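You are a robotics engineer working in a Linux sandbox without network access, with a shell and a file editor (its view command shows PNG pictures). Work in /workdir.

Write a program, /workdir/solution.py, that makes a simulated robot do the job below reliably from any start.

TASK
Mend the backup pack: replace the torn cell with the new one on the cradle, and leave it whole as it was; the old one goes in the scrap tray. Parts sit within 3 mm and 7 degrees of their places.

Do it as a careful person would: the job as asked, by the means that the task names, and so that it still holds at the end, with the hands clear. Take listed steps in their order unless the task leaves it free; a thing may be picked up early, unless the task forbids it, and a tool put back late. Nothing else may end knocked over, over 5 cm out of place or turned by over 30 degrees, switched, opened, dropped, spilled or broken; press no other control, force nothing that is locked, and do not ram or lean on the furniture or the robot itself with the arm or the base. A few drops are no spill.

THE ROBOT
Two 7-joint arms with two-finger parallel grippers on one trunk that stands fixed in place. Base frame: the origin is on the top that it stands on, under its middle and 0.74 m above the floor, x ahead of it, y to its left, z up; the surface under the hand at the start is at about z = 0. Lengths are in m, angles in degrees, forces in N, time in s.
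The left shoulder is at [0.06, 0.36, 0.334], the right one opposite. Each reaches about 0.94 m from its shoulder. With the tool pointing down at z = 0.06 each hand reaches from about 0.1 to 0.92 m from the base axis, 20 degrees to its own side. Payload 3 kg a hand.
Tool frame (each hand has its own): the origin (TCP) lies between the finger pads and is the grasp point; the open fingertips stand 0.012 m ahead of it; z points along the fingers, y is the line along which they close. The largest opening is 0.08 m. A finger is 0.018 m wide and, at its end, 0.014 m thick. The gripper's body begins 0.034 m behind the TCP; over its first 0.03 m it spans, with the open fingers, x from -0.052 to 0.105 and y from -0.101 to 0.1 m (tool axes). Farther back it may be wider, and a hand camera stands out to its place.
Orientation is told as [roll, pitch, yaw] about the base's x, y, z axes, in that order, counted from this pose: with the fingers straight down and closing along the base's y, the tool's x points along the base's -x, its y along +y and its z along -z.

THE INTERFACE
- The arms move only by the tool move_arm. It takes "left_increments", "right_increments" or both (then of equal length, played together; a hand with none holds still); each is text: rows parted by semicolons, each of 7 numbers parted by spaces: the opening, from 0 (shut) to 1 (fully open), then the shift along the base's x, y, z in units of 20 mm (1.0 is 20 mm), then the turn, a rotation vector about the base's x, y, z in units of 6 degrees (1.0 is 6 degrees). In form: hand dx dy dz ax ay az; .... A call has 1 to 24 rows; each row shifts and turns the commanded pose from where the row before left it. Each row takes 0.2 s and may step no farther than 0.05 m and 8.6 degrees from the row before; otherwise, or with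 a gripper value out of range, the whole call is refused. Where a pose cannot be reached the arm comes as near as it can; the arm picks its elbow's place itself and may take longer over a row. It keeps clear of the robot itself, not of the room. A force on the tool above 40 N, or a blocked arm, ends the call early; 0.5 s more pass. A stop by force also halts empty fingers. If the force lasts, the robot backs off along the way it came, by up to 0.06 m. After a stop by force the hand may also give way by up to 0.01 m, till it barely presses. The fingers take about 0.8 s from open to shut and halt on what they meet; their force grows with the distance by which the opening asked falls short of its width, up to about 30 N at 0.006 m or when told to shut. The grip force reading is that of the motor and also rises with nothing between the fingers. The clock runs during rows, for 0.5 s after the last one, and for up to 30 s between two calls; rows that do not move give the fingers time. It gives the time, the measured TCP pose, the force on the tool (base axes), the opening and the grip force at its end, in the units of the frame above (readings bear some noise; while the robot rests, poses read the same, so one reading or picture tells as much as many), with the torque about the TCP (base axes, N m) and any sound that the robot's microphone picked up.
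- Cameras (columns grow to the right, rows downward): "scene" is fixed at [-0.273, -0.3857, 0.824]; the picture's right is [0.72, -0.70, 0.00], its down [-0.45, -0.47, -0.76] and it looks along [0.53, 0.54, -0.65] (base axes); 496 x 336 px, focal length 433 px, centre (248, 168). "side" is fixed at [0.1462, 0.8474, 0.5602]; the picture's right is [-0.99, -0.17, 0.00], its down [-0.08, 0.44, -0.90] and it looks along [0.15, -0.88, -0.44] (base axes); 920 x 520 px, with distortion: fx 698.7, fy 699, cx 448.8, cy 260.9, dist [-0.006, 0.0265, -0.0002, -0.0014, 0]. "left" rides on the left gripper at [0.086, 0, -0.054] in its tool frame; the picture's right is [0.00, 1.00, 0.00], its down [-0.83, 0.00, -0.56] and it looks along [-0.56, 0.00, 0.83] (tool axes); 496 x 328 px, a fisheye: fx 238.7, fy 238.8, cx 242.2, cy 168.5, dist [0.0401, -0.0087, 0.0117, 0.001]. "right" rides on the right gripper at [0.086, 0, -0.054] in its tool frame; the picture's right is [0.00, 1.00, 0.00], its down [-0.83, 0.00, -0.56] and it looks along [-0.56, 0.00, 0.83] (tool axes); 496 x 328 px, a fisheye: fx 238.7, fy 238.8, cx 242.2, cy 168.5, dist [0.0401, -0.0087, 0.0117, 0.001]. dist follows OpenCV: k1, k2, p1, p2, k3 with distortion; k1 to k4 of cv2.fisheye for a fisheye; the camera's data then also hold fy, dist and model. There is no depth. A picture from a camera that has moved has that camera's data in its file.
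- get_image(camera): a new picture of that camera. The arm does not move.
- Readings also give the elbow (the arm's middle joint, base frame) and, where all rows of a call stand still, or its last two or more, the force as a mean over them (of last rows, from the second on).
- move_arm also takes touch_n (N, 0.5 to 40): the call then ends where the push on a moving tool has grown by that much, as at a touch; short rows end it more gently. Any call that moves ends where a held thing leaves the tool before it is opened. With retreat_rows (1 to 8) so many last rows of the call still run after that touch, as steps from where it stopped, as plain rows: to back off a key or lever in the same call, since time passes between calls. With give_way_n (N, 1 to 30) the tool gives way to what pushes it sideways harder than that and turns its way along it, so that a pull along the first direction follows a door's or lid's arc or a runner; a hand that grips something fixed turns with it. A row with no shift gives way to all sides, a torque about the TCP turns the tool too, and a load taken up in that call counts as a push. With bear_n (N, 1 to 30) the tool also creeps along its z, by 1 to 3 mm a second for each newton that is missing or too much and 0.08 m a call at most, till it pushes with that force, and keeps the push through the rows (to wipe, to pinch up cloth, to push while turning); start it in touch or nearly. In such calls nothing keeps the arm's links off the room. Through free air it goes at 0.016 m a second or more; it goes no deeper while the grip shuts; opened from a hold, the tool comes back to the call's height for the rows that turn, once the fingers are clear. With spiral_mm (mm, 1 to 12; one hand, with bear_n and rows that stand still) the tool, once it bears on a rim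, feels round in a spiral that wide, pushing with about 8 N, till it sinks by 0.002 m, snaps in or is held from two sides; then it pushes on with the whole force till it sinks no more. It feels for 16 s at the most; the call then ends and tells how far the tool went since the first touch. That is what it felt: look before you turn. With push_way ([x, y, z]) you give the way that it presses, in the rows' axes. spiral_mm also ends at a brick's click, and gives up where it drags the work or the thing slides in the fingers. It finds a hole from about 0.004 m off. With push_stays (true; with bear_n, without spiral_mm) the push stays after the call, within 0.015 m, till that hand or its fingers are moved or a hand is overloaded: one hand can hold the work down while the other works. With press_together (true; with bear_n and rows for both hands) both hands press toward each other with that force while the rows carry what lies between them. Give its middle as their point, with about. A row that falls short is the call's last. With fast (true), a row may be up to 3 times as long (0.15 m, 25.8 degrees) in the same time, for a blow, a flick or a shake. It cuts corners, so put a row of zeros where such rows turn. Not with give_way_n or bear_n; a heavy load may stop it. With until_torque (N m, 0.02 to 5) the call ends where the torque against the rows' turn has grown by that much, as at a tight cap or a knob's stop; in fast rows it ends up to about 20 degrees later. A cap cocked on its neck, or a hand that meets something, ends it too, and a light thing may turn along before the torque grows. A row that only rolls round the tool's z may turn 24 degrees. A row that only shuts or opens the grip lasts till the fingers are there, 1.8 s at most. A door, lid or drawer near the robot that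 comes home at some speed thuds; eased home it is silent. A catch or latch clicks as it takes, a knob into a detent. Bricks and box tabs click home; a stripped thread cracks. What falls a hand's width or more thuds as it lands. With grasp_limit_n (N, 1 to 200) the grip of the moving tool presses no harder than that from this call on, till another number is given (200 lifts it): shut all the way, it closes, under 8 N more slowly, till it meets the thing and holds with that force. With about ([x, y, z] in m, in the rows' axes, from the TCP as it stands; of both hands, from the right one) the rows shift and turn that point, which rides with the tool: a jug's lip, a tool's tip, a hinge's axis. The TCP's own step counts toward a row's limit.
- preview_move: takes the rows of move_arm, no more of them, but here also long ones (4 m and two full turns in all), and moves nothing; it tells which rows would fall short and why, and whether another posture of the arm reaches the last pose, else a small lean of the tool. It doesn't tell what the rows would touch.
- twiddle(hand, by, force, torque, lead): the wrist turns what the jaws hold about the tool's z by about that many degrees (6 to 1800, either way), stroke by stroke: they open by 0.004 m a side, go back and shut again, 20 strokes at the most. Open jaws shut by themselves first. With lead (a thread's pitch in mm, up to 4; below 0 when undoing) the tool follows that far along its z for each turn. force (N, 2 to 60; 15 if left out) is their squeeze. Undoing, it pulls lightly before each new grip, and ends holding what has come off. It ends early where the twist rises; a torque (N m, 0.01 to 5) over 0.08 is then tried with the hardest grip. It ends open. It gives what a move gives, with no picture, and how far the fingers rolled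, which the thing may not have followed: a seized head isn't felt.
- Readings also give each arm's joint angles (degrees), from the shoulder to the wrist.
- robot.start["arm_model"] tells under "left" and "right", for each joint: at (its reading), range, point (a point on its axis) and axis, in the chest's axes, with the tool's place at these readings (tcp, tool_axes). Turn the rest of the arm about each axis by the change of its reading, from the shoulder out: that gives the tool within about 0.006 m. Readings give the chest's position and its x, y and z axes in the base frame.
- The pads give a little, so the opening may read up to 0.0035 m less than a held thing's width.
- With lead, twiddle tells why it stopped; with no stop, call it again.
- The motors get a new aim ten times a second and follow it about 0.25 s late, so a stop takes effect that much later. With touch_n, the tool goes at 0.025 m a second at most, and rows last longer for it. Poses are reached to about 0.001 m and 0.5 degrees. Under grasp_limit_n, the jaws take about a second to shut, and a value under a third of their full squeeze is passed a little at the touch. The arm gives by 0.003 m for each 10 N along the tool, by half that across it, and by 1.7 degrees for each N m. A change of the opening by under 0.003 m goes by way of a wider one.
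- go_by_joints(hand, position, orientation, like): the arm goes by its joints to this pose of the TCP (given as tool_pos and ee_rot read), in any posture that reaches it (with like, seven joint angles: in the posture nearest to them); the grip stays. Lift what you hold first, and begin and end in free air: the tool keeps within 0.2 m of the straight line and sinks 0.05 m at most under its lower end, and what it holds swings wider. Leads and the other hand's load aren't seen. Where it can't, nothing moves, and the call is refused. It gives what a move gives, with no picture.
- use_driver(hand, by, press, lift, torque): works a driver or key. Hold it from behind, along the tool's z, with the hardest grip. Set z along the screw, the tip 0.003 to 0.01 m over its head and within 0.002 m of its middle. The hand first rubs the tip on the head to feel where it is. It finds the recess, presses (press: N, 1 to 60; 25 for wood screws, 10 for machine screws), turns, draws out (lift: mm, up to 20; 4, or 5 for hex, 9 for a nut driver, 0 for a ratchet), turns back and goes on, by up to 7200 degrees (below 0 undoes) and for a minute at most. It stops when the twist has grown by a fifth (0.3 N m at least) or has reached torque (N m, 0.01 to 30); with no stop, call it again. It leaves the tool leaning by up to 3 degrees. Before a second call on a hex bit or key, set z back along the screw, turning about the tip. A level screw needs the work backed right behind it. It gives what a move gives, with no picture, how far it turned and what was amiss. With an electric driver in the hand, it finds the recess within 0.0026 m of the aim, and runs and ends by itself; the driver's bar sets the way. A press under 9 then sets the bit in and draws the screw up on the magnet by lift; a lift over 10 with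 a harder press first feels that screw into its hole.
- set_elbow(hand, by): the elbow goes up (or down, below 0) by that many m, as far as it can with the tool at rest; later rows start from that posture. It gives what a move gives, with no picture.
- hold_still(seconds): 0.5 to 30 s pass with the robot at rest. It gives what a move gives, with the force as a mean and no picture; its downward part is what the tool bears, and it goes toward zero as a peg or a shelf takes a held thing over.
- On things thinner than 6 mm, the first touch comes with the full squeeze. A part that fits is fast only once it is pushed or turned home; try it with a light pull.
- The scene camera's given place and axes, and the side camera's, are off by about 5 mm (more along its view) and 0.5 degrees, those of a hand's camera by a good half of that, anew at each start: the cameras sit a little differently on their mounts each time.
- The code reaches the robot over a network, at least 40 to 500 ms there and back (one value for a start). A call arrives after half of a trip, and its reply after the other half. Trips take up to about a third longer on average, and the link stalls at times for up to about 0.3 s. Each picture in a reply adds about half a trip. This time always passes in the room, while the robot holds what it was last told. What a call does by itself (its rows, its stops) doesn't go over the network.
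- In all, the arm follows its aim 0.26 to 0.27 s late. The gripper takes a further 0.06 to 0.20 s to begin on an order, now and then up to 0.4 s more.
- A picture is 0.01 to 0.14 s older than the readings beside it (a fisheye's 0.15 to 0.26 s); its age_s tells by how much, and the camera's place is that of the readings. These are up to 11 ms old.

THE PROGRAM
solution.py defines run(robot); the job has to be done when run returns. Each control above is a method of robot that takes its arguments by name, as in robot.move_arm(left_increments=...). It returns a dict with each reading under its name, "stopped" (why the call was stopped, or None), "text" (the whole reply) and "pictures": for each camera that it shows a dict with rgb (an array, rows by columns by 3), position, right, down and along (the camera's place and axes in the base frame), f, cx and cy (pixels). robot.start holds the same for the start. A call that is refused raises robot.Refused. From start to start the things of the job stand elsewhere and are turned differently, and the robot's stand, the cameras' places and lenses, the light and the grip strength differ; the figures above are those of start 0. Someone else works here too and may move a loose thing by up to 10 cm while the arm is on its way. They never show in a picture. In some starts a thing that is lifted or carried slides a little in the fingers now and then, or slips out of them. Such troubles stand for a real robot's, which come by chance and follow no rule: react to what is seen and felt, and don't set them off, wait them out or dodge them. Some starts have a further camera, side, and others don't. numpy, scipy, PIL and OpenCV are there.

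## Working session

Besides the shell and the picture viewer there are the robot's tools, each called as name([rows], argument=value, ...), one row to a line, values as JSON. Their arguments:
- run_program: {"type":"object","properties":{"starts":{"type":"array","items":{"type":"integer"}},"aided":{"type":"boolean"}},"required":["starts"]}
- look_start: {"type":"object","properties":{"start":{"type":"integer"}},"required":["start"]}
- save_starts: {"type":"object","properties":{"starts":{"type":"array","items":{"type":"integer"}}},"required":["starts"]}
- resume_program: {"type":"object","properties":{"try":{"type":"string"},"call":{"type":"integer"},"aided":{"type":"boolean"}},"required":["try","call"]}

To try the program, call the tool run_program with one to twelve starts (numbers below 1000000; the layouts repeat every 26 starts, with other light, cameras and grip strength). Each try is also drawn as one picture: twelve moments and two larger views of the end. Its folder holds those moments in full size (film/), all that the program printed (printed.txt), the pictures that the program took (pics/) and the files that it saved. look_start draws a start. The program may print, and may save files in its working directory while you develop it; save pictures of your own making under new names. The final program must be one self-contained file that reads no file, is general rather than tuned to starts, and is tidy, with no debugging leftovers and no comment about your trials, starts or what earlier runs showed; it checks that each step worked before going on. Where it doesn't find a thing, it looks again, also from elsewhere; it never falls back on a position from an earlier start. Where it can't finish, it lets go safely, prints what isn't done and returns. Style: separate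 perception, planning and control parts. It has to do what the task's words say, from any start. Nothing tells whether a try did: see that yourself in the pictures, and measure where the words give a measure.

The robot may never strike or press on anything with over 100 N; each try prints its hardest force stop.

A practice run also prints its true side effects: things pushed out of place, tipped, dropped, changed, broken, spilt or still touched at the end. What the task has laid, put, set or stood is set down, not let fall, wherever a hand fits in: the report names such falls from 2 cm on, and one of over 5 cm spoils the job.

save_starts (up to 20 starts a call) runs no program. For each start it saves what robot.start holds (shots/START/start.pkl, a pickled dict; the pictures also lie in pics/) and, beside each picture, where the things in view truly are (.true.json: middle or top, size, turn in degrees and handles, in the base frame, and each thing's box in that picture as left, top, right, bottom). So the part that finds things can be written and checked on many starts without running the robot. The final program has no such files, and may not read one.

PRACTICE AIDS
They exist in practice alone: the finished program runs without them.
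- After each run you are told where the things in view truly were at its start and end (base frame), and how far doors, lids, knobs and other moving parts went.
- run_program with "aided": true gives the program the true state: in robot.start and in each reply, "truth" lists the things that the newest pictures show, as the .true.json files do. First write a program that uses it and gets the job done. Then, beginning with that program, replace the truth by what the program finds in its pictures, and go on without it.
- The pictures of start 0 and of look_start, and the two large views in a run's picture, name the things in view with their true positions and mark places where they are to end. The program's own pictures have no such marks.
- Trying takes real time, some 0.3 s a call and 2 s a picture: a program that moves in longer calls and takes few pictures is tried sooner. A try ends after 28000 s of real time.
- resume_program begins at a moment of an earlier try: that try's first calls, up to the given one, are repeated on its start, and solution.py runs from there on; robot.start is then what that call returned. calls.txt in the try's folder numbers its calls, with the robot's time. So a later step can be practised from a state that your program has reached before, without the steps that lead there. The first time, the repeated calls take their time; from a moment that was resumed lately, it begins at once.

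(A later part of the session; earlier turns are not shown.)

View /workdir/v/m_scene.png

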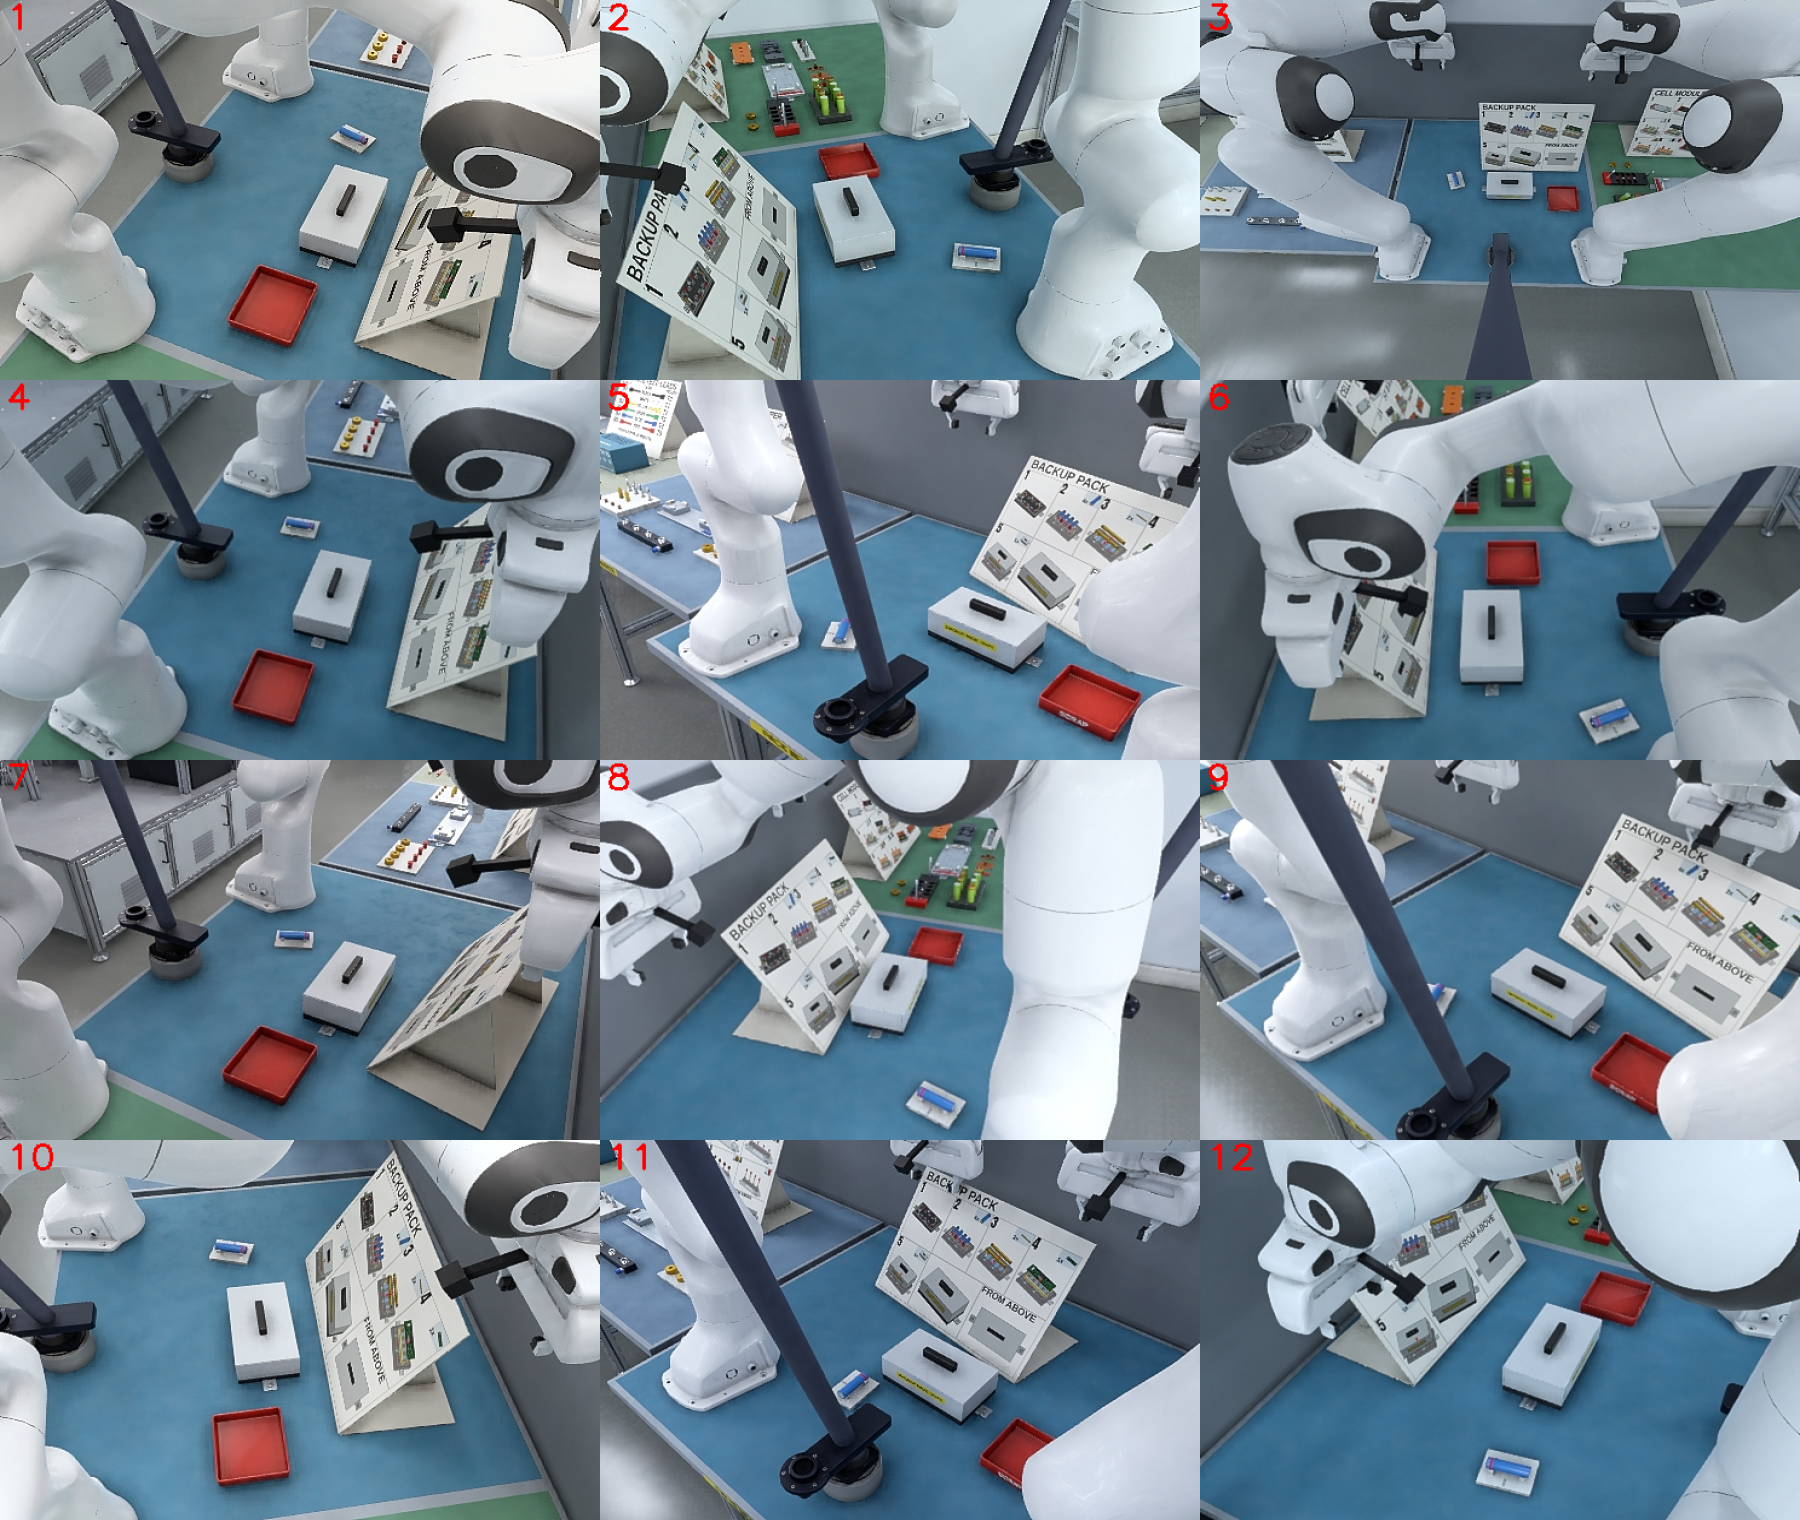

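View /workdir/v/m_side.png

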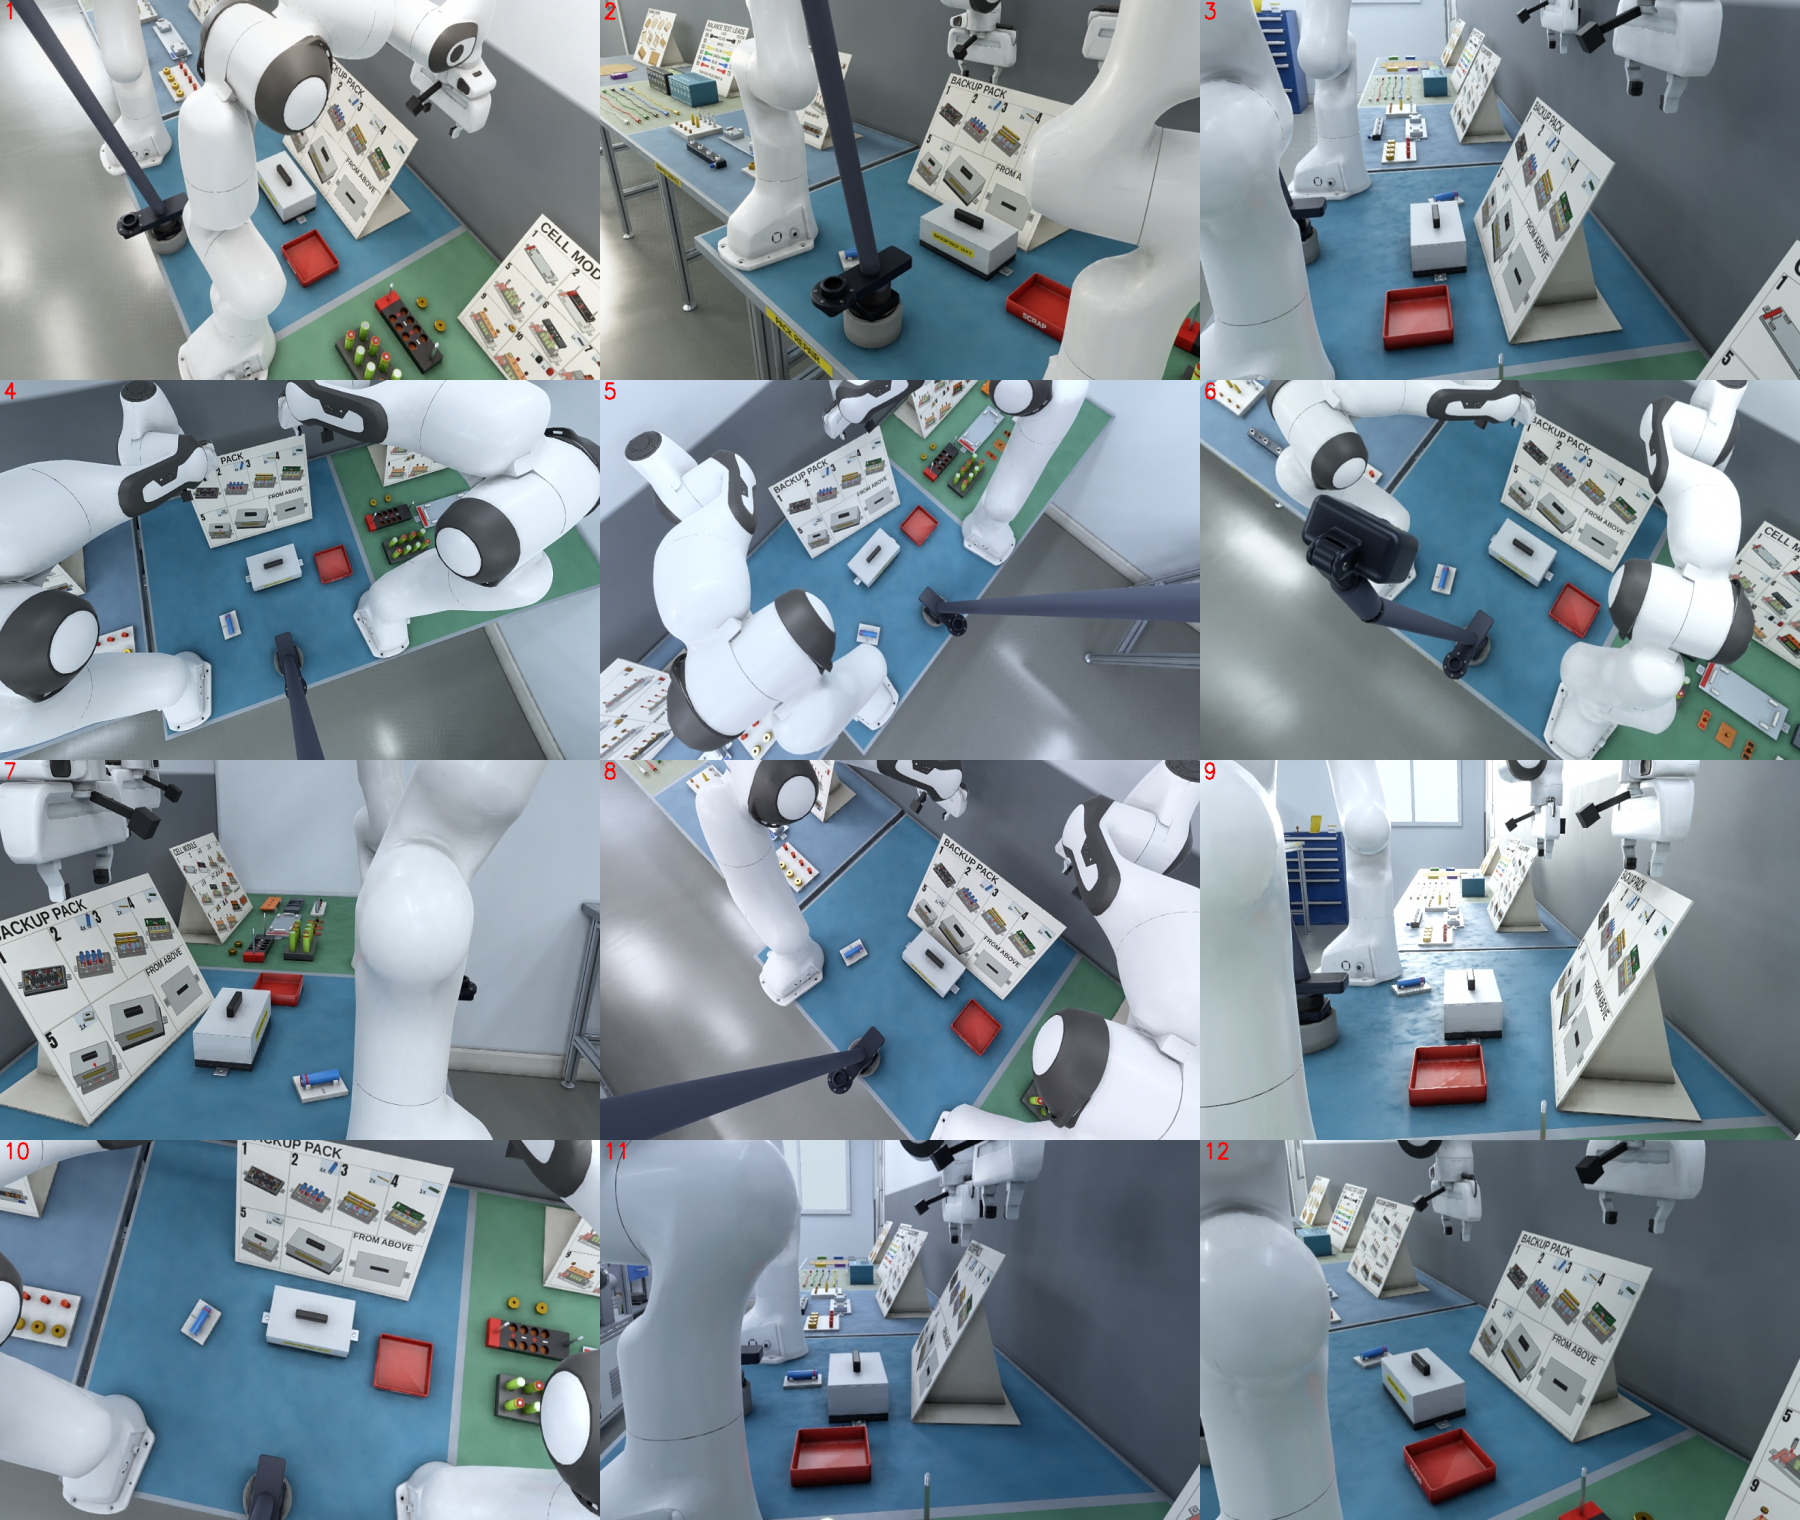

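```bash
cd /workdir; cat > xlib.py <<'E'
import numpy as np, cv2, pickle, json
from scipy.spatial.transform import Rotation as Rot
R0=np.diag([-1.,1,-1])
def rpy(r=0,p=0,y=0): return Rot.from_euler('xyz',[r,p,y],degrees=True)
class Arm:
    def __init__(s,robot,hand):
        s.r=robot; s.h=hand; s.upd(robot.start); s.grip=1.0 if s.w>0.078 else (0.0 if robot.start[hand+'_gripper_force']>3 else s.w/0.08); s.n=0
        s.sync()
    def upd(s,d):
        s.d=d; h=s.h
        s.p=np.array(d[h+'_tool_pos']); s.R=rpy(*d[h+'_ee_rot']); s.w=d[h+'_gripper_width']; s.f=np.array(d[h+'_wrist_force'])
    def sync(s): s.cp=s.p.copy(); s.cR=s.R
    def log(s,tag):
        d=s.d;h=s.h
        print(f"{d['clock']:.1f} {h[0]} {tag}: p={d[h+'_tool_pos']} cmd={np.round(s.cp,4)} r={d[h+'_ee_rot']} F={d[h+'_wrist_force']} T={d[h+'_ft_torque']} w={s.w} gf={d[h+'_gripper_force']} q={d[h+'_joint angles']} stop={d['stopped']}")
        if d['stopped']: print('   TEXT',d['text'][:600].split('clock')[0])
    def rows(s,rows,tag='',**kw):
        txt='; '.join(' '.join(f'{v:.5f}' for v in r) for r in rows)
        d=s.r.move_arm(**{s.h+'_increments':txt},**kw); s.upd(d)
        for r in rows:
            s.cp=s.cp+np.array(r[1:4])*.02; s.cR=Rot.from_rotvec(np.array(r[4:7])*6,degrees=True)*s.cR
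        s.log(tag)
        if d['stopped'] or 'bear_n' in kw or 'give_way_n' in kw: s.sync()
        return d
    def go(s,p=None,R=None,grip=None,step=0.035,tag='go',**kw):
        p=s.cp if p is None else np.array(p,float); R=s.cR if R is None else R
        if grip is not None: s.grip=grip
        dp=p-s.cp; rv=(R*s.cR.inv()).as_rotvec(degrees=True)
        n=int(max(1,np.ceil(np.linalg.norm(dp)/step),np.ceil(np.linalg.norm(rv)/8)))
        rows=[[s.grip,*(dp/n/.02),*(rv/n/6)]]*n
        for i in range(0,n,24):
            d=s.rows(rows[i:i+24],tag,**kw)
            if d['stopped']: break
        return d
    def by(s,dx=0,dy=0,dz=0,**kw): return s.go(s.cp+[dx,dy,dz],**kw)
    def jaw(s,w,**kw):
        s.grip=w/0.08
        return s.rows([[s.grip,0,0,0,0,0,0]]*3,'jaw',**kw)
    def pic(s,name,cam=None):
        cam=cam or s.h
        d=s.r.get_image(camera=cam)
        pc=d['pictures'][cam]
        pickle.dump(dict(pic=pc,p=s.p,rpy=s.d[s.h+'_ee_rot'],w=s.w,truth=d.get('truth')),open(f'x_{name}.pkl','wb'))
        cv2.imwrite(f'x_{name}.png',pc['rgb'][:,:,::-1])
        return d
def things(d):
    t=d['truth']
    return t['things'] if isinstance(t,dict) else t
def find(d,name): return [t for t in things(d) if t['name']==name]
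def ptruth(d):
    for t in things(d):
        if t['name'] not in('thumb nut','module cell','lower holder','pack leaflet','scrap','suction cup','cell caddy'): print('    ',{k:v for k,v in t.items() if k!='box'})
E
cat > e1.py <<'E'
def run(robot):
    L=Arm(robot,'left'); R=Arm(robot,'right')
    print(robot.start['truth'])
    lid=np.array(find(robot.start,'pack lid')[0]['centre'])
    d=R.go([0.45,-0.35,0.36])
    print(d['text']); print(d.keys(), d['pictures'].keys())
    L.go([0.40,0.25,0.36])
    for i,(x,y,z) in enumerate([(0.485,0.27,0.235),(0.475,0.17,0.235),(0.46,0.07,0.235),(0.45,-0.03,0.235),(0.39,0.0,0.16),(0.41,0.12,0.14),(0.43,0.26,0.13)]):
        L.go([x,y,z],rpy(0,-15,-7)); L.pic(f'leaf{i}')
    L.go([0.3,0.1,0.25],rpy()); d=L.pic('ov0'); ptruth(d)
    L.go([0.3,0.1,0.25],rpy(0,30,0)); d=L.pic('ov1')
    L.go([lid[0],lid[1],0.15],rpy(0,0,-90),grip=0.6); d=L.pic('lid0'); ptruth(d)
    L.go([lid[0],lid[1],0.079],step=0.01); d=L.pic('lid1')
    L.jaw(0)
    for i in range(6): L.by(dz=0.002)
    L.by(dz=0.08,step=0.01)
    d=L.pic('lid2','side'); ptruth(d)
    L.go([0.32,0.31,L.cp[2]])
    L.go([0.32,0.31,0.08])
    L.go([0.32,0.31,0.055],touch_n=4,step=0.005)
    L.jaw(0.05)
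    L.by(dz=0.1)
    L.go([lid[0],lid[1],0.15],grip=1); d=L.pic('in0'); ptruth(d)
    L.go([lid[0],lid[1],0.09]); d=L.pic('in1')
    L.go([lid[0],lid[1],0.09],rpy()); d=L.pic('in2')
    L.go([lid[0]+0.04,lid[1],0.09],rpy(0,30,0)); d=L.pic('in3'); ptruth(d)
    L.go([0.35,0.3,0.25],rpy())
    d=L.pic('in4','side'); ptruth(d)
E
cat xlib.py e1.py > solution.py
```

```text
(no output)
```

run_program(starts=[0], aided=true)

```text
start 0: the program ran to its end; ended at 54 s after 48 calls; force stops 0; side effects: none; picture: runs/003_start0/film.png
truly, at the start (base frame, m): cell middle [0.157, 0.165, 0.017], turned -99.0 degrees; pack lid middle [0.298, 0.02, 0.049], turned -90.0 degrees; scrap top [0.253, -0.2, 0.004], turned -90.0 degrees; pack leaflet middle [0.537, 0.116, 0.133], turned -97.0 degrees; scrap tray middle [0.253, -0.2, 0.013], turned -90.0 degrees; thumb nut middle [0.433, -0.44, 0.007], turned -90.0 degrees
truly, at the end (base frame, m): cell middle [0.298, 0.068, 0.017], turned -90.0 degrees; cell middle [0.298, 0.036, 0.017], turned -90.0 degrees; cell middle [0.157, 0.165, 0.017], turned -99.0 degrees; cell middle [0.298, -0.028, 0.017], turned -90.0 degrees; cell clip middle [0.276, 0.02, 0.032], turned -90.0 degrees; cell clip middle [0.32, 0.02, 0.032], turned -90.0 degrees; protection board middle [0.298, 0.02, 0.05], turned -90.0 degrees; pack lid middle [0.319, 0.311, 0.035], turned -90.0 degrees; torn cell middle [0.298, 0.004, 0.017], turned -90.0 degrees; scrap top [0.253, -0.2, 0.004], turned -90.0 degrees; pack leaflet middle [0.537, 0.116, 0.133], turned -97.0 degrees; cradle middle [0.158, 0.165, 0.008], turned -99.0 degrees; thumb nut middle [0.433, -0.44, 0.007], turned -90.0 degrees; lower holder middle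 [0.358, -0.475, 0.043], turned -90.0 degrees; thumb nut middle [0.433, -0.505, 0.007], turned -90.0 degrees; module cell middle [0.253, -0.438, 0.037], turned 51.0 degrees
0.038]}
     {'name': 'cell clip', 'centre': [0.32, 0.02, 0.032], 'size': [0.152, 0.012, 0.011], 'yaw': -90.0, 'tilt': 0, 'foot_top_z': [0.027, 0.038]}
     {'name': 'protection board', 'centre': [0.298, 0.02, 0.05], 'size': [0.158, 0.052, 0.017], 'yaw': -90.0, 'tilt': 0, 'foot_top_z': [0.041, 0.058]}
     {'name': 'pack lid', 'centre': [0.319, 0.311, 0.035], 'size': [0.182, 0.106, 0.07], 'yaw': -90.0, 'tilt': 0, 'foot_top_z': [0.0, 0.07]}
     {'name': 'torn cell', 'centre': [0.298, 0.004, 0.017], 'size': [0.018, 0.018, 0.065], 'yaw': -90.0, 'tilt': 90, 'foot_top_z': [0.008, 0.026]}
     {'name': 'cradle', 'centre': [0.158, 0.165, 0.008], 'size': [0.06, 0.08, 0.016], 'yaw': -99.0, 'tilt': 0, 'foot_top_z': [0.0, 0.016]}
     {'name': 'scrap tray', 'centre': [0.253, -0.2, 0.013], 'size': [0.12, 0.11, 0.025], 'yaw': -90.0, 'tilt': 0, 'foot_top_z': [0.0, 0.025]}
54.0 l go: p=[0.3502, 0.2998, 0.2521] cmd=[0.35 0.3  0.25] r=[-0.5, -0.1, -0.2] F=[0.3, 0.3, 0.4] T=[0.02, 0.03, 0.02] w=0.08 gf=0.0 q=[-36.8, -60.2, 51.0, 165.2, 46.4, 70.2, -25.1] stop=None
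     {'name': 'cell', 'centre': [0.298, 0.068, 0.017], 'size': [0.018, 0.018, 0.065], 'yaw': -90.0, 'tilt': 90, 'foot_top_z': [0.008, 0.026]}
     {'name': 'cell', 'centre': [0.298, 0.036, 0.017], 'size': [0.018, 0.018, 0.065], 'yaw': -90.0, 'tilt': 90, 'foot_top_z': [0.008, 0.026]}
     {'name': 'cell', 'centre': [0.157, 0.165, 0.017], 'size': [0.018, 0.018, 0.065], 'yaw': -99.0, 'tilt': 90, 'foot_top_z': [0.007, 0.027]}
     {'name': 'cell', 'centre': [0.298, -0.028, 0.017], 'size': [0.018, 0.018, 0.065], 'yaw': -90.0, 'tilt': 90, 'foot_top_z': [0.008, 0.026]}
     {'name': 'cell clip', 'centre': [0.276, 0.02, 0.032], 'size': [0.152, 0.012, 0.011], 'yaw': -90.0, 'tilt': 0, 'foot_top_z': [0.027, 0.038]}
     {'name': 'cell clip', 'centre': [0.32, 0.02, 0.032], 'size': [0.152, 0.012, 0.011], 'yaw': -90.0, 'tilt': 0, 'foot_top_z': [0.027, 0.038]}
     {'name': 'protection board', 'centre': [0.298, 0.02, 0.05], 'size': [0.158, 0.052, 0.017], 'yaw': -90.0, 'tilt': 0, 'foot_top_z': [0.041, 0.058]}
     {'name': 'pack lid', 'centre': [0.319, 0.311, 0.035], 'size': [0.182, 0.106, 0.07], 'yaw': -90.0, 'tilt': 0, 'foot_top_z': [0.0, 0.07]}
     {'name': 'torn cell', 'centre': [0.298, 0.004, 0.017], 'size': [0.018, 0.018, 0.065], 'yaw': -90.0, 'tilt': 90, 'foot_top_z': [0.008, 0.026]}
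     {'name': 'cradle', 'centre': [0.158, 0.165, 0.008], 'size': [0.06, 0.08, 0.016], 'yaw': -99.0, 'tilt': 0, 'foot_top_z': [0.0, 0.016]}
```

```bash
cd /workdir/runs/003_start0; ls . pics film; grep -v "^     {" printed.txt | cut -c1-260; head -20 calls.txt | cut -c1-200
```

```text
.:
calls.txt
film
film.png
pics
printed.txt
solution.py
x_in0.pkl
x_in0.png
x_in1.pkl
x_in1.png
x_in2.pkl
x_in2.png
x_in3.pkl
x_in3.png
x_in4.pkl
x_in4.png
x_leaf0.pkl
x_leaf0.png
x_leaf1.pkl
x_leaf1.png
x_leaf2.pkl
x_leaf2.png
x_leaf3.pkl
x_leaf3.png
x_leaf4.pkl
x_leaf4.png
x_leaf5.pkl
x_leaf5.png
x_leaf6.pkl
x_leaf6.png
x_lid0.pkl
x_lid0.png
x_lid1.pkl
x_lid1.png
x_lid2.pkl
x_lid2.png
x_ov0.pkl
x_ov0.png
x_ov1.pkl
x_ov1.png

film:
00_0s.png
01_6s.png
02_12s.png
03_12s.png
04_17s.png
05_24s.png
06_30s.png
07_37s.png
08_43s.png
09_43s.png
10_49s.png
11_54s.png

pics:
000_left.json
000_left.png
000_right.json
000_right.png
000_scene.json
000_scene.png
000_side.json
000_side.png
005_left.json
005_left.png
007_left.json
007_left.png
009_left.json
009_left.png
011_left.json
011_left.png
014_left.json
014_left.png
016_left.json
016_left.png
018_left.json
018_left.png
021_left.json
021_left.png
023_left.json
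023_left.png
025_left.json
025_left.png
028_left.json
028_left.png
038_side.json
038_side.png
047_left.json
047_left.png
049_left.json
049_left.png
052_left.json
052_left.png
054_left.json
054_left.png
056_side.json
056_side.png
[{'name': 'cell', 'centre': [0.157, 0.165, 0.017], 'size': [0.018, 0.018, 0.065], 'yaw': -99.0, 'tilt': 90, 'foot_top_z': [0.007, 0.027]}, {'name': 'pack lid', 'centre': [0.298, 0.02, 0.049], 'size': [0.182, 0.106, 0.07], 'yaw': -90.0, 'tilt': 0, 'foot_top_z':
2.8 r go: p=[0.4508, -0.3492, 0.3599] cmd=[ 0.45 -0.35  0.36] r=[0.0, 0.0, 0.0] F=[0.1, 0.1, 0.0] T=[-0.01, 0.0, -0.01] w=0.0801 gf=0.0 q=[8.1, -29.1, -5.9, 143.3, -3.1, 65.7, 4.2] stop=None
clock: 2.8
left_tool_pos: [0.5676, 0.2996, 0.3602]
left_ee_rot: [0.0, 0.0, 0.0]
left_wrist_force: [0.1, 0.1, -1.2]
left_ft_torque: [-0.03, 0.03, -0.04]
left_gripper_width: 0.0799
left_gripper_force: 0.0
left_joint angles: [4.7, -7.4, 2.0, 122.9, 0.3, 64.5, 6.6]
left_elbow: [0.1, 0.355, 0.6576]
right_tool_pos: [0.4508, -0.3492, 0.3599]
right_ee_rot: [0.0, 0.0, 0.0]
right_wrist_force: [0.1, 0.1, 0.0]
right_ft_torque: [-0.01, 0.0, -0.01]
right_gripper_width: 0.0801
right_gripper_force: 0.0
right_joint angles: [8.1, -29.1, -5.9, 143.3, -3.1, 65.7, 4.2]
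right_elbow: [-0.0196, -0.3784, 0.6513]
right joints allow a turn about the tool's z of: [170.0, -270.0]
chest position: [-0.0001, -0.0002, 0.334]
chest axes: [[1.0, 0.0, 0.0], [0.0, 1.0, 0.0], [0.0, 0.0, 1.0]]
dict_keys(['stopped', 'text', 'clock', 'left_tool_pos', 'left_ee_rot', 'left_wrist_force', 'left_ft_torque', 'left_gripper_width', 'left_gripper_force', 'left_joint angles', 'left_elbow', 'right_tool_pos', 'right_ee_rot', 'right_wrist_force', 'right_ft_torque'
4.4 l go: p=[0.3981, 0.2504, 0.3569] cmd=[0.4  0.25 0.36] r=[0.0, -0.2, 0.1] F=[0.0, 0.7, -0.3] T=[0.02, 0.05, 0.02] w=0.0799 gf=0.0 q=[9.7, -36.2, 7.3, 149.0, 4.6, 66.9, 13.9] stop=None
6.0 l go: p=[0.4846, 0.2713, 0.2375] cmd=[0.485 0.27  0.235] r=[0.2, -14.9, -7.0] F=[-0.7, -0.1, 0.5] T=[0.02, 0.04, 0.0] w=0.0799 gf=0.0 q=[7.0, -16.6, 5.4, 157.4, 0.0, 24.3, 5.3] stop=None
7.4 l go: p=[0.4766, 0.1709, 0.2392] cmd=[0.475 0.17  0.235] r=[0.3, -15.0, -6.9] F=[0.7, 0.7, 0.2] T=[0.0, 0.0, 0.03] w=0.0799 gf=0.1 q=[9.2, -13.0, 16.4, 152.6, -3.4, 25.8, 21.6] stop=None
8.7 l go: p=[0.4622, 0.0677, 0.237] cmd=[0.46  0.07  0.235] r=[0.3, -15.0, -6.9] F=[0.0, 0.4, -0.9] T=[-0.01, -0.02, 0.0] w=0.0799 gf=0.1 q=[10.8, -5.9, 26.3, 144.5, -11.0, 28.4, 39.5] stop=None
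10.1 l go: p=[0.453, -0.0296, 0.2352] cmd=[ 0.45  -0.03   0.235] r=[0.3, -15.0, -6.9] F=[0.4, 0.3, 0.8] T=[-0.02, 0.02, -0.01] w=0.0799 gf=0.0 q=[14.7, 4.7, 31.4, 132.3, -21.9, 34.0, 56.1] stop=None
11.6 l go: p=[0.3918, -0.001, 0.1601] cmd=[ 0.39 -0.    0.16] r=[0.2, -15.1, -7.0] F=[-0.2, 0.4, 0.4] T=[0.03, 0.0, -0.01] w=0.0799 gf=0.0 q=[16.8, 5.5, 29.5, 144.8, -34.4, 22.1, 70.1] stop=None
13.1 l go: p=[0.4096, 0.12, 0.1384] cmd=[0.41 0.12 0.14] r=[0.0, -15.1, -7.0] F=[0.1, 0.2, 0.6] T=[-0.01, 0.02, 0.02] w=0.0799 gf=0.1 q=[8.5, -0.3, 22.1, 158.1, -35.4, 10.2, 57.9] stop=None
15.0 l go: p=[0.4298, 0.2619, 0.1299] cmd=[0.43 0.26 0.13] r=[0.1, -15.1, -7.0] F=[-0.7, 0.7, 0.1] T=[-0.01, 0.0, 0.02] w=0.0799 gf=0.0 q=[4.0, -3.7, 6.2, 167.3, -23.2, 1.4, 26.3] stop=None
17.2 l go: p=[0.2999, 0.0982, 0.25] cmd=[0.3  0.1  0.25] r=[0.2, -0.1, -0.1] F=[-0.3, 0.4, 0.0] T=[0.0, 0.0, 0.01] w=0.0799 gf=0.1 q=[33.5, -28.4, 15.0, 159.4, 9.1, 48.7, 40.5] stop=None
18.7 l go: p=[0.2996, 0.0992, 0.2508] cmd=[0.3  0.1  0.25] r=[-0.2, 30.2, -0.2] F=[0.2, -1.0, 0.5] T=[0.03, 0.05, -0.01] w=0.0799 gf=0.1 q=[33.4, -12.9, 4.7, 144.2, 19.8, 74.3, 27.8] stop=None
21.9 l go: p=[0.2979, 0.0194, 0.1516] cmd=[0.298 0.02  0.15 ] r=[-0.1, 0.2, -90.1] F=[-1.1, -1.1, -0.6] T=[0.03, 0.0, 0.02] w=0.048 gf=0.0 q=[43.0, -2.6, 12.2, 153.3, 1.0, 29.5, -35.7] stop=None
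24.3 l go: p=[0.2977, 0.0188, 0.078] cmd=[0.298 0.02  0.079] r=[-0.1, 0.2, -89.9] F=[0.4, 0.0, -0.1] T=[0.0, 0.01, 0.04] w=0.048 gf=0.1 q=[43.3, 10.8, 10.4, 152.6, -6.7, 17.1, -29.9] stop=None
26.0 l jaw: p=[0.298, 0.0183, 0.0779] cmd=[0.298 0.02  0.079] r=[0.1, -0.1, -90.0] F=[-0.1, 0.1, 0.5] T=[-0.1, 0.08, -0.07] w=0.0141 gf=29.6 q=[43.4, 10.9, 10.3, 152.7, -7.0, 16.6, -29.7] stop=None
26.8 l go: p=[0.298, 0.0183, 0.0779] cmd=[0.298 0.02  0.081] r=[0.1, -0.1, -90.0] F=[0.0, -4.5, -6.5] T=[-0.08, 0.18, -0.09] w=0.0141 gf=30.0 q=[43.3, 10.9, 10.4, 152.7, -7.0, 16.6, -29.8] stop=None
27.6 l go: p=[0.2972, 0.0192, 0.0826] cmd=[0.298 0.02  0.083] r=[0.1, 0.0, -89.9] F=[-0.7, 0.5, -0.9] T=[0.0, 0.0, 0.01] w=0.0141 gf=30.3 q=[43.1, 9.9, 10.8, 153.0, -6.4, 17.3, -30.1] stop=None
28.4 l go: p=[0.2974, 0.0191, 0.0841] cmd=[0.298 0.02  0.085] r=[0.1, 0.0, -89.9] F=[-0.5, -0.3, -2.1] T=[-0.02, -0.02, -0.02] w=0.0141 gf=30.0 q=[43.0, 9.5, 10.9, 153.1, -6.1, 17.6, -30.3] stop=None
29.2 l go: p=[0.2982, 0.0185, 0.0874] cmd=[0.298 0.02  0.087] r=[0.1, 0.0, -89.9] F=[0.4, 0.7, -1.4] T=[-0.02, -0.01, -0.01] w=0.0141 gf=29.4 q=[42.9, 9.1, 11.1, 152.9, -5.8, 18.2, -30.6] stop=None
30.0 l go: p=[0.299, 0.0194, 0.0888] cmd=[0.298 0.02  0.089] r=[0.1, 0.0, -89.9] F=[-0.9, -1.0, -1.3] T=[-0.01, -0.01, 0.0] w=0.0141 gf=29.9 q=[42.7, 8.8, 11.2, 153.0, -5.6, 18.4, -30.9] stop=None
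31.0 l go: p=[0.2986, 0.0189, 0.0903] cmd=[0.298 0.02  0.091] r=[0.1, 0.0, -89.9] F=[0.3, -0.1, -1.2] T=[-0.03, 0.01, 0.0] w=0.0141 gf=29.9 q=[42.7, 8.4, 11.3, 153.1, -5.3, 18.7, -31.0] stop=None
33.2 l go: p=[0.2972, 0.0197, 0.1705] cmd=[0.298 0.02  0.171] r=[0.1, 0.0, -89.9] F=[-0.6, 0.0, -1.5] T=[0.0, 0.01, 0.01] w=0.0141 gf=30.3 q=[42.2, -5.9, 13.2, 153.2, 2.4, 32.5, -36.5] stop=None
37.0 l go: p=[0.319, 0.3078, 0.1715] cmd=[0.32  0.31  0.171] r=[0.1, -0.1, -89.9] F=[-1.7, 0.2, -0.5] T=[0.0, 0.0, 0.01] w=0.0141 gf=29.8 q=[-38.6, -65.7, 68.9, 173.8, 66.5, 68.0, -122.2] stop=None
38.2 l go: p=[0.3176, 0.3084, 0.0772] cmd=[0.32 0.31 0.08] r=[0.1, -0.1, -89.9] F=[-0.4, -0.2, -0.6] T=[0.01, -0.01, 0.03] w=0.0141 gf=29.7 q=[-52.7, -55.9, 96.6, 171.4, 90.9, 55.3, -132.3] stop=None
39.8 l go: p=[0.3192, 0.3093, 0.0637] cmd=[0.32  0.31  0.055] r=[0.1, 0.0, -89.9] F=[-0.5, -0.5, -0.9] T=[-0.03, -0.01, -0.01] w=0.0141 gf=30.0 q=[-57.4, -51.7, 100.8, 170.0, 92.8, 50.4, -134.6] stop=stopped in row 5 (left hand): the force on the tool changed 
   TEXT 
41.4 l jaw: p=[0.3187, 0.3086, 0.0637] cmd=[0.3192 0.3093 0.0637] r=[0.1, 0.0, -89.9] F=[-0.2, 0.4, 0.4] T=[0.01, -0.02, 0.02] w=0.0499 gf=0.2 q=[-57.1, -51.6, 100.8, 170.1, 92.9, 50.4, -134.4] stop=None
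42.6 l go: p=[0.3207, 0.3105, 0.1641] cmd=[0.3192 0.3093 0.1637] r=[0.2, 0.0, -89.9] F=[0.0, -0.3, 0.1] T=[-0.01, 0.05, -0.02] w=0.0499 gf=0.1 q=[-39.8, -64.1, 70.6, 173.8, 68.0, 66.2, -123.3] stop=None
45.0 l go: p=[0.2979, 0.0176, 0.1492] cmd=[0.298 0.02  0.15 ] r=[0.0, 0.2, -89.9] F=[-0.7, -0.5, -0.5] T=[-0.01, 0.01, -0.01] w=0.08 gf=0.1 q=[-29.7, -55.7, 90.0, 146.9, 69.4, 61.8, -81.2] stop=None
46.2 l go: p=[0.298, 0.0204, 0.0897] cmd=[0.298 0.02  0.09 ] r=[0.1, 0.0, -89.9] F=[-0.1, -0.2, 0.2] T=[-0.01, -0.03, -0.01] w=0.08 gf=0.1 q=[-38.2, -48.9, 103.6, 146.7, 73.7, 49.6, -83.6] stop=None
49.4 l go: p=[0.2979, 0.0207, 0.0911] cmd=[0.298 0.02  0.09 ] r=[-0.3, -0.1, 0.0] F=[0.3, -0.3, 0.7] T=[0.0, -0.01, -0.01] w=0.08 gf=0.1 q=[-37.7, -49.6, 103.0, 146.9, 74.4, 50.3, 5.9] stop=None
51.2 l go: p=[0.3371, 0.0193, 0.0902] cmd=[0.338 0.02  0.09 ] r=[-0.4, 30.0, -0.3] F=[-0.6, 0.4, -0.8] T=[0.0, -0.02, -0.03] w=0.08 gf=0.0 q=[-70.3, -45.7, 112.4, 128.7, 61.4, 79.6, 0.7] stop=None
54.0 l go: p=[0.3502, 0.2998, 0.2521] cmd=[0.35 0.3  0.25] r=[-0.5, -0.1, -0.2] F=[0.3, 0.3, 0.4] T=[0.02, 0.03, 0.02] w=0.08 gf=0.0 q=[-36.8, -60.2, 51.0, 165.2, 46.4, 70.2, -25.1] stop=None
1 2.8 s move_arm
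2 4.4 s move_arm
3 6.0 s move_arm
4 6.1 s get_image
5 7.4 s move_arm
6 7.5 s get_image
7 8.7 s move_arm
8 8.8 s get_image
9 10.1 s move_arm
10 10.2 s get_image
11 11.6 s move_arm
12 11.7 s get_image
13 13.1 s move_arm
14 13.2 s get_image
15 15.0 s move_arm
16 15.1 s get_image
17 17.2 s move_arm
18 17.3 s get_image
19 18.7 s move_arm
20 18.8 s get_image
```

View /workdir/runs/003_start0/film.png

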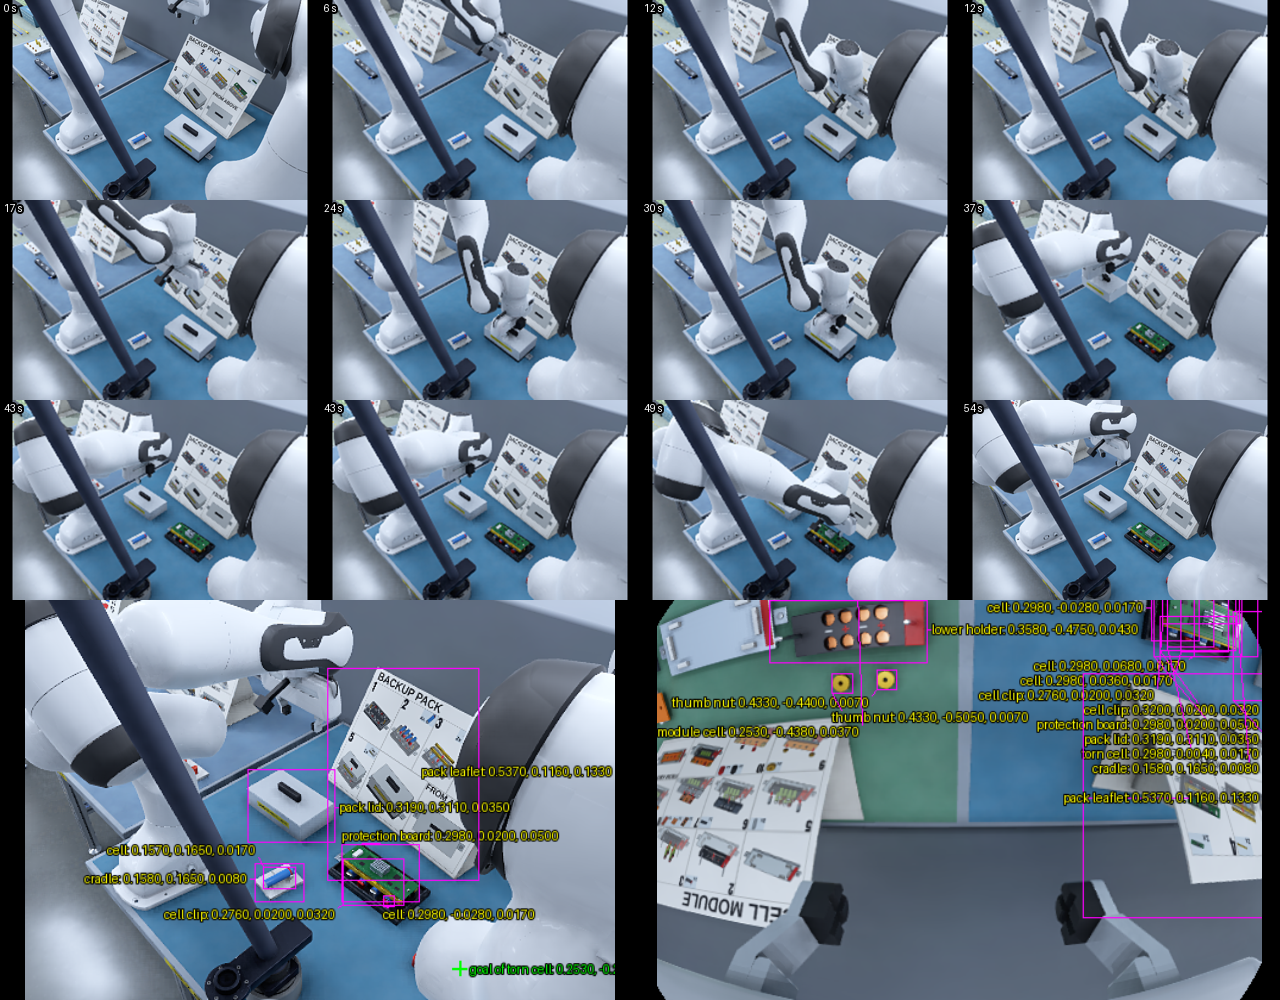

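```bash
cd /workdir; cat > m.py <<'E'
import sys,cv2,numpy as np
# usage: m.py out cols scale rot files...
out,cols,sc,rot=sys.argv[1],int(sys.argv[2]),float(sys.argv[3]),int(sys.argv[4])
ims=[]
for f in sys.argv[5:]:
    im=cv2.imread(f)
    if rot: im=im[::-1,::-1]
    im=cv2.resize(im,(int(496*sc),int(328*sc)),interpolation=cv2.INTER_CUBIC if sc>1 else cv2.INTER_AREA)
    cv2.putText(im,'/'.join(f.split('/')[-3:]).replace('runs/','').replace('pics/',''),(5,18),0,.55,(0,0,255),2); ims.append(im)
while len(ims)%cols: ims.append(ims[0]*0)
cv2.imwrite(out,np.vstack([np.hstack(ims[i:i+cols]) for i in range(0,len(ims),cols)]))
E
R=runs/003_start0; python m.py v/a.png 2 1.9 1 $R/x_leaf[0-3].png; python m.py v/b.png 2 1.9 1 $R/x_in[0-3].png
```

```text
(no output)
```

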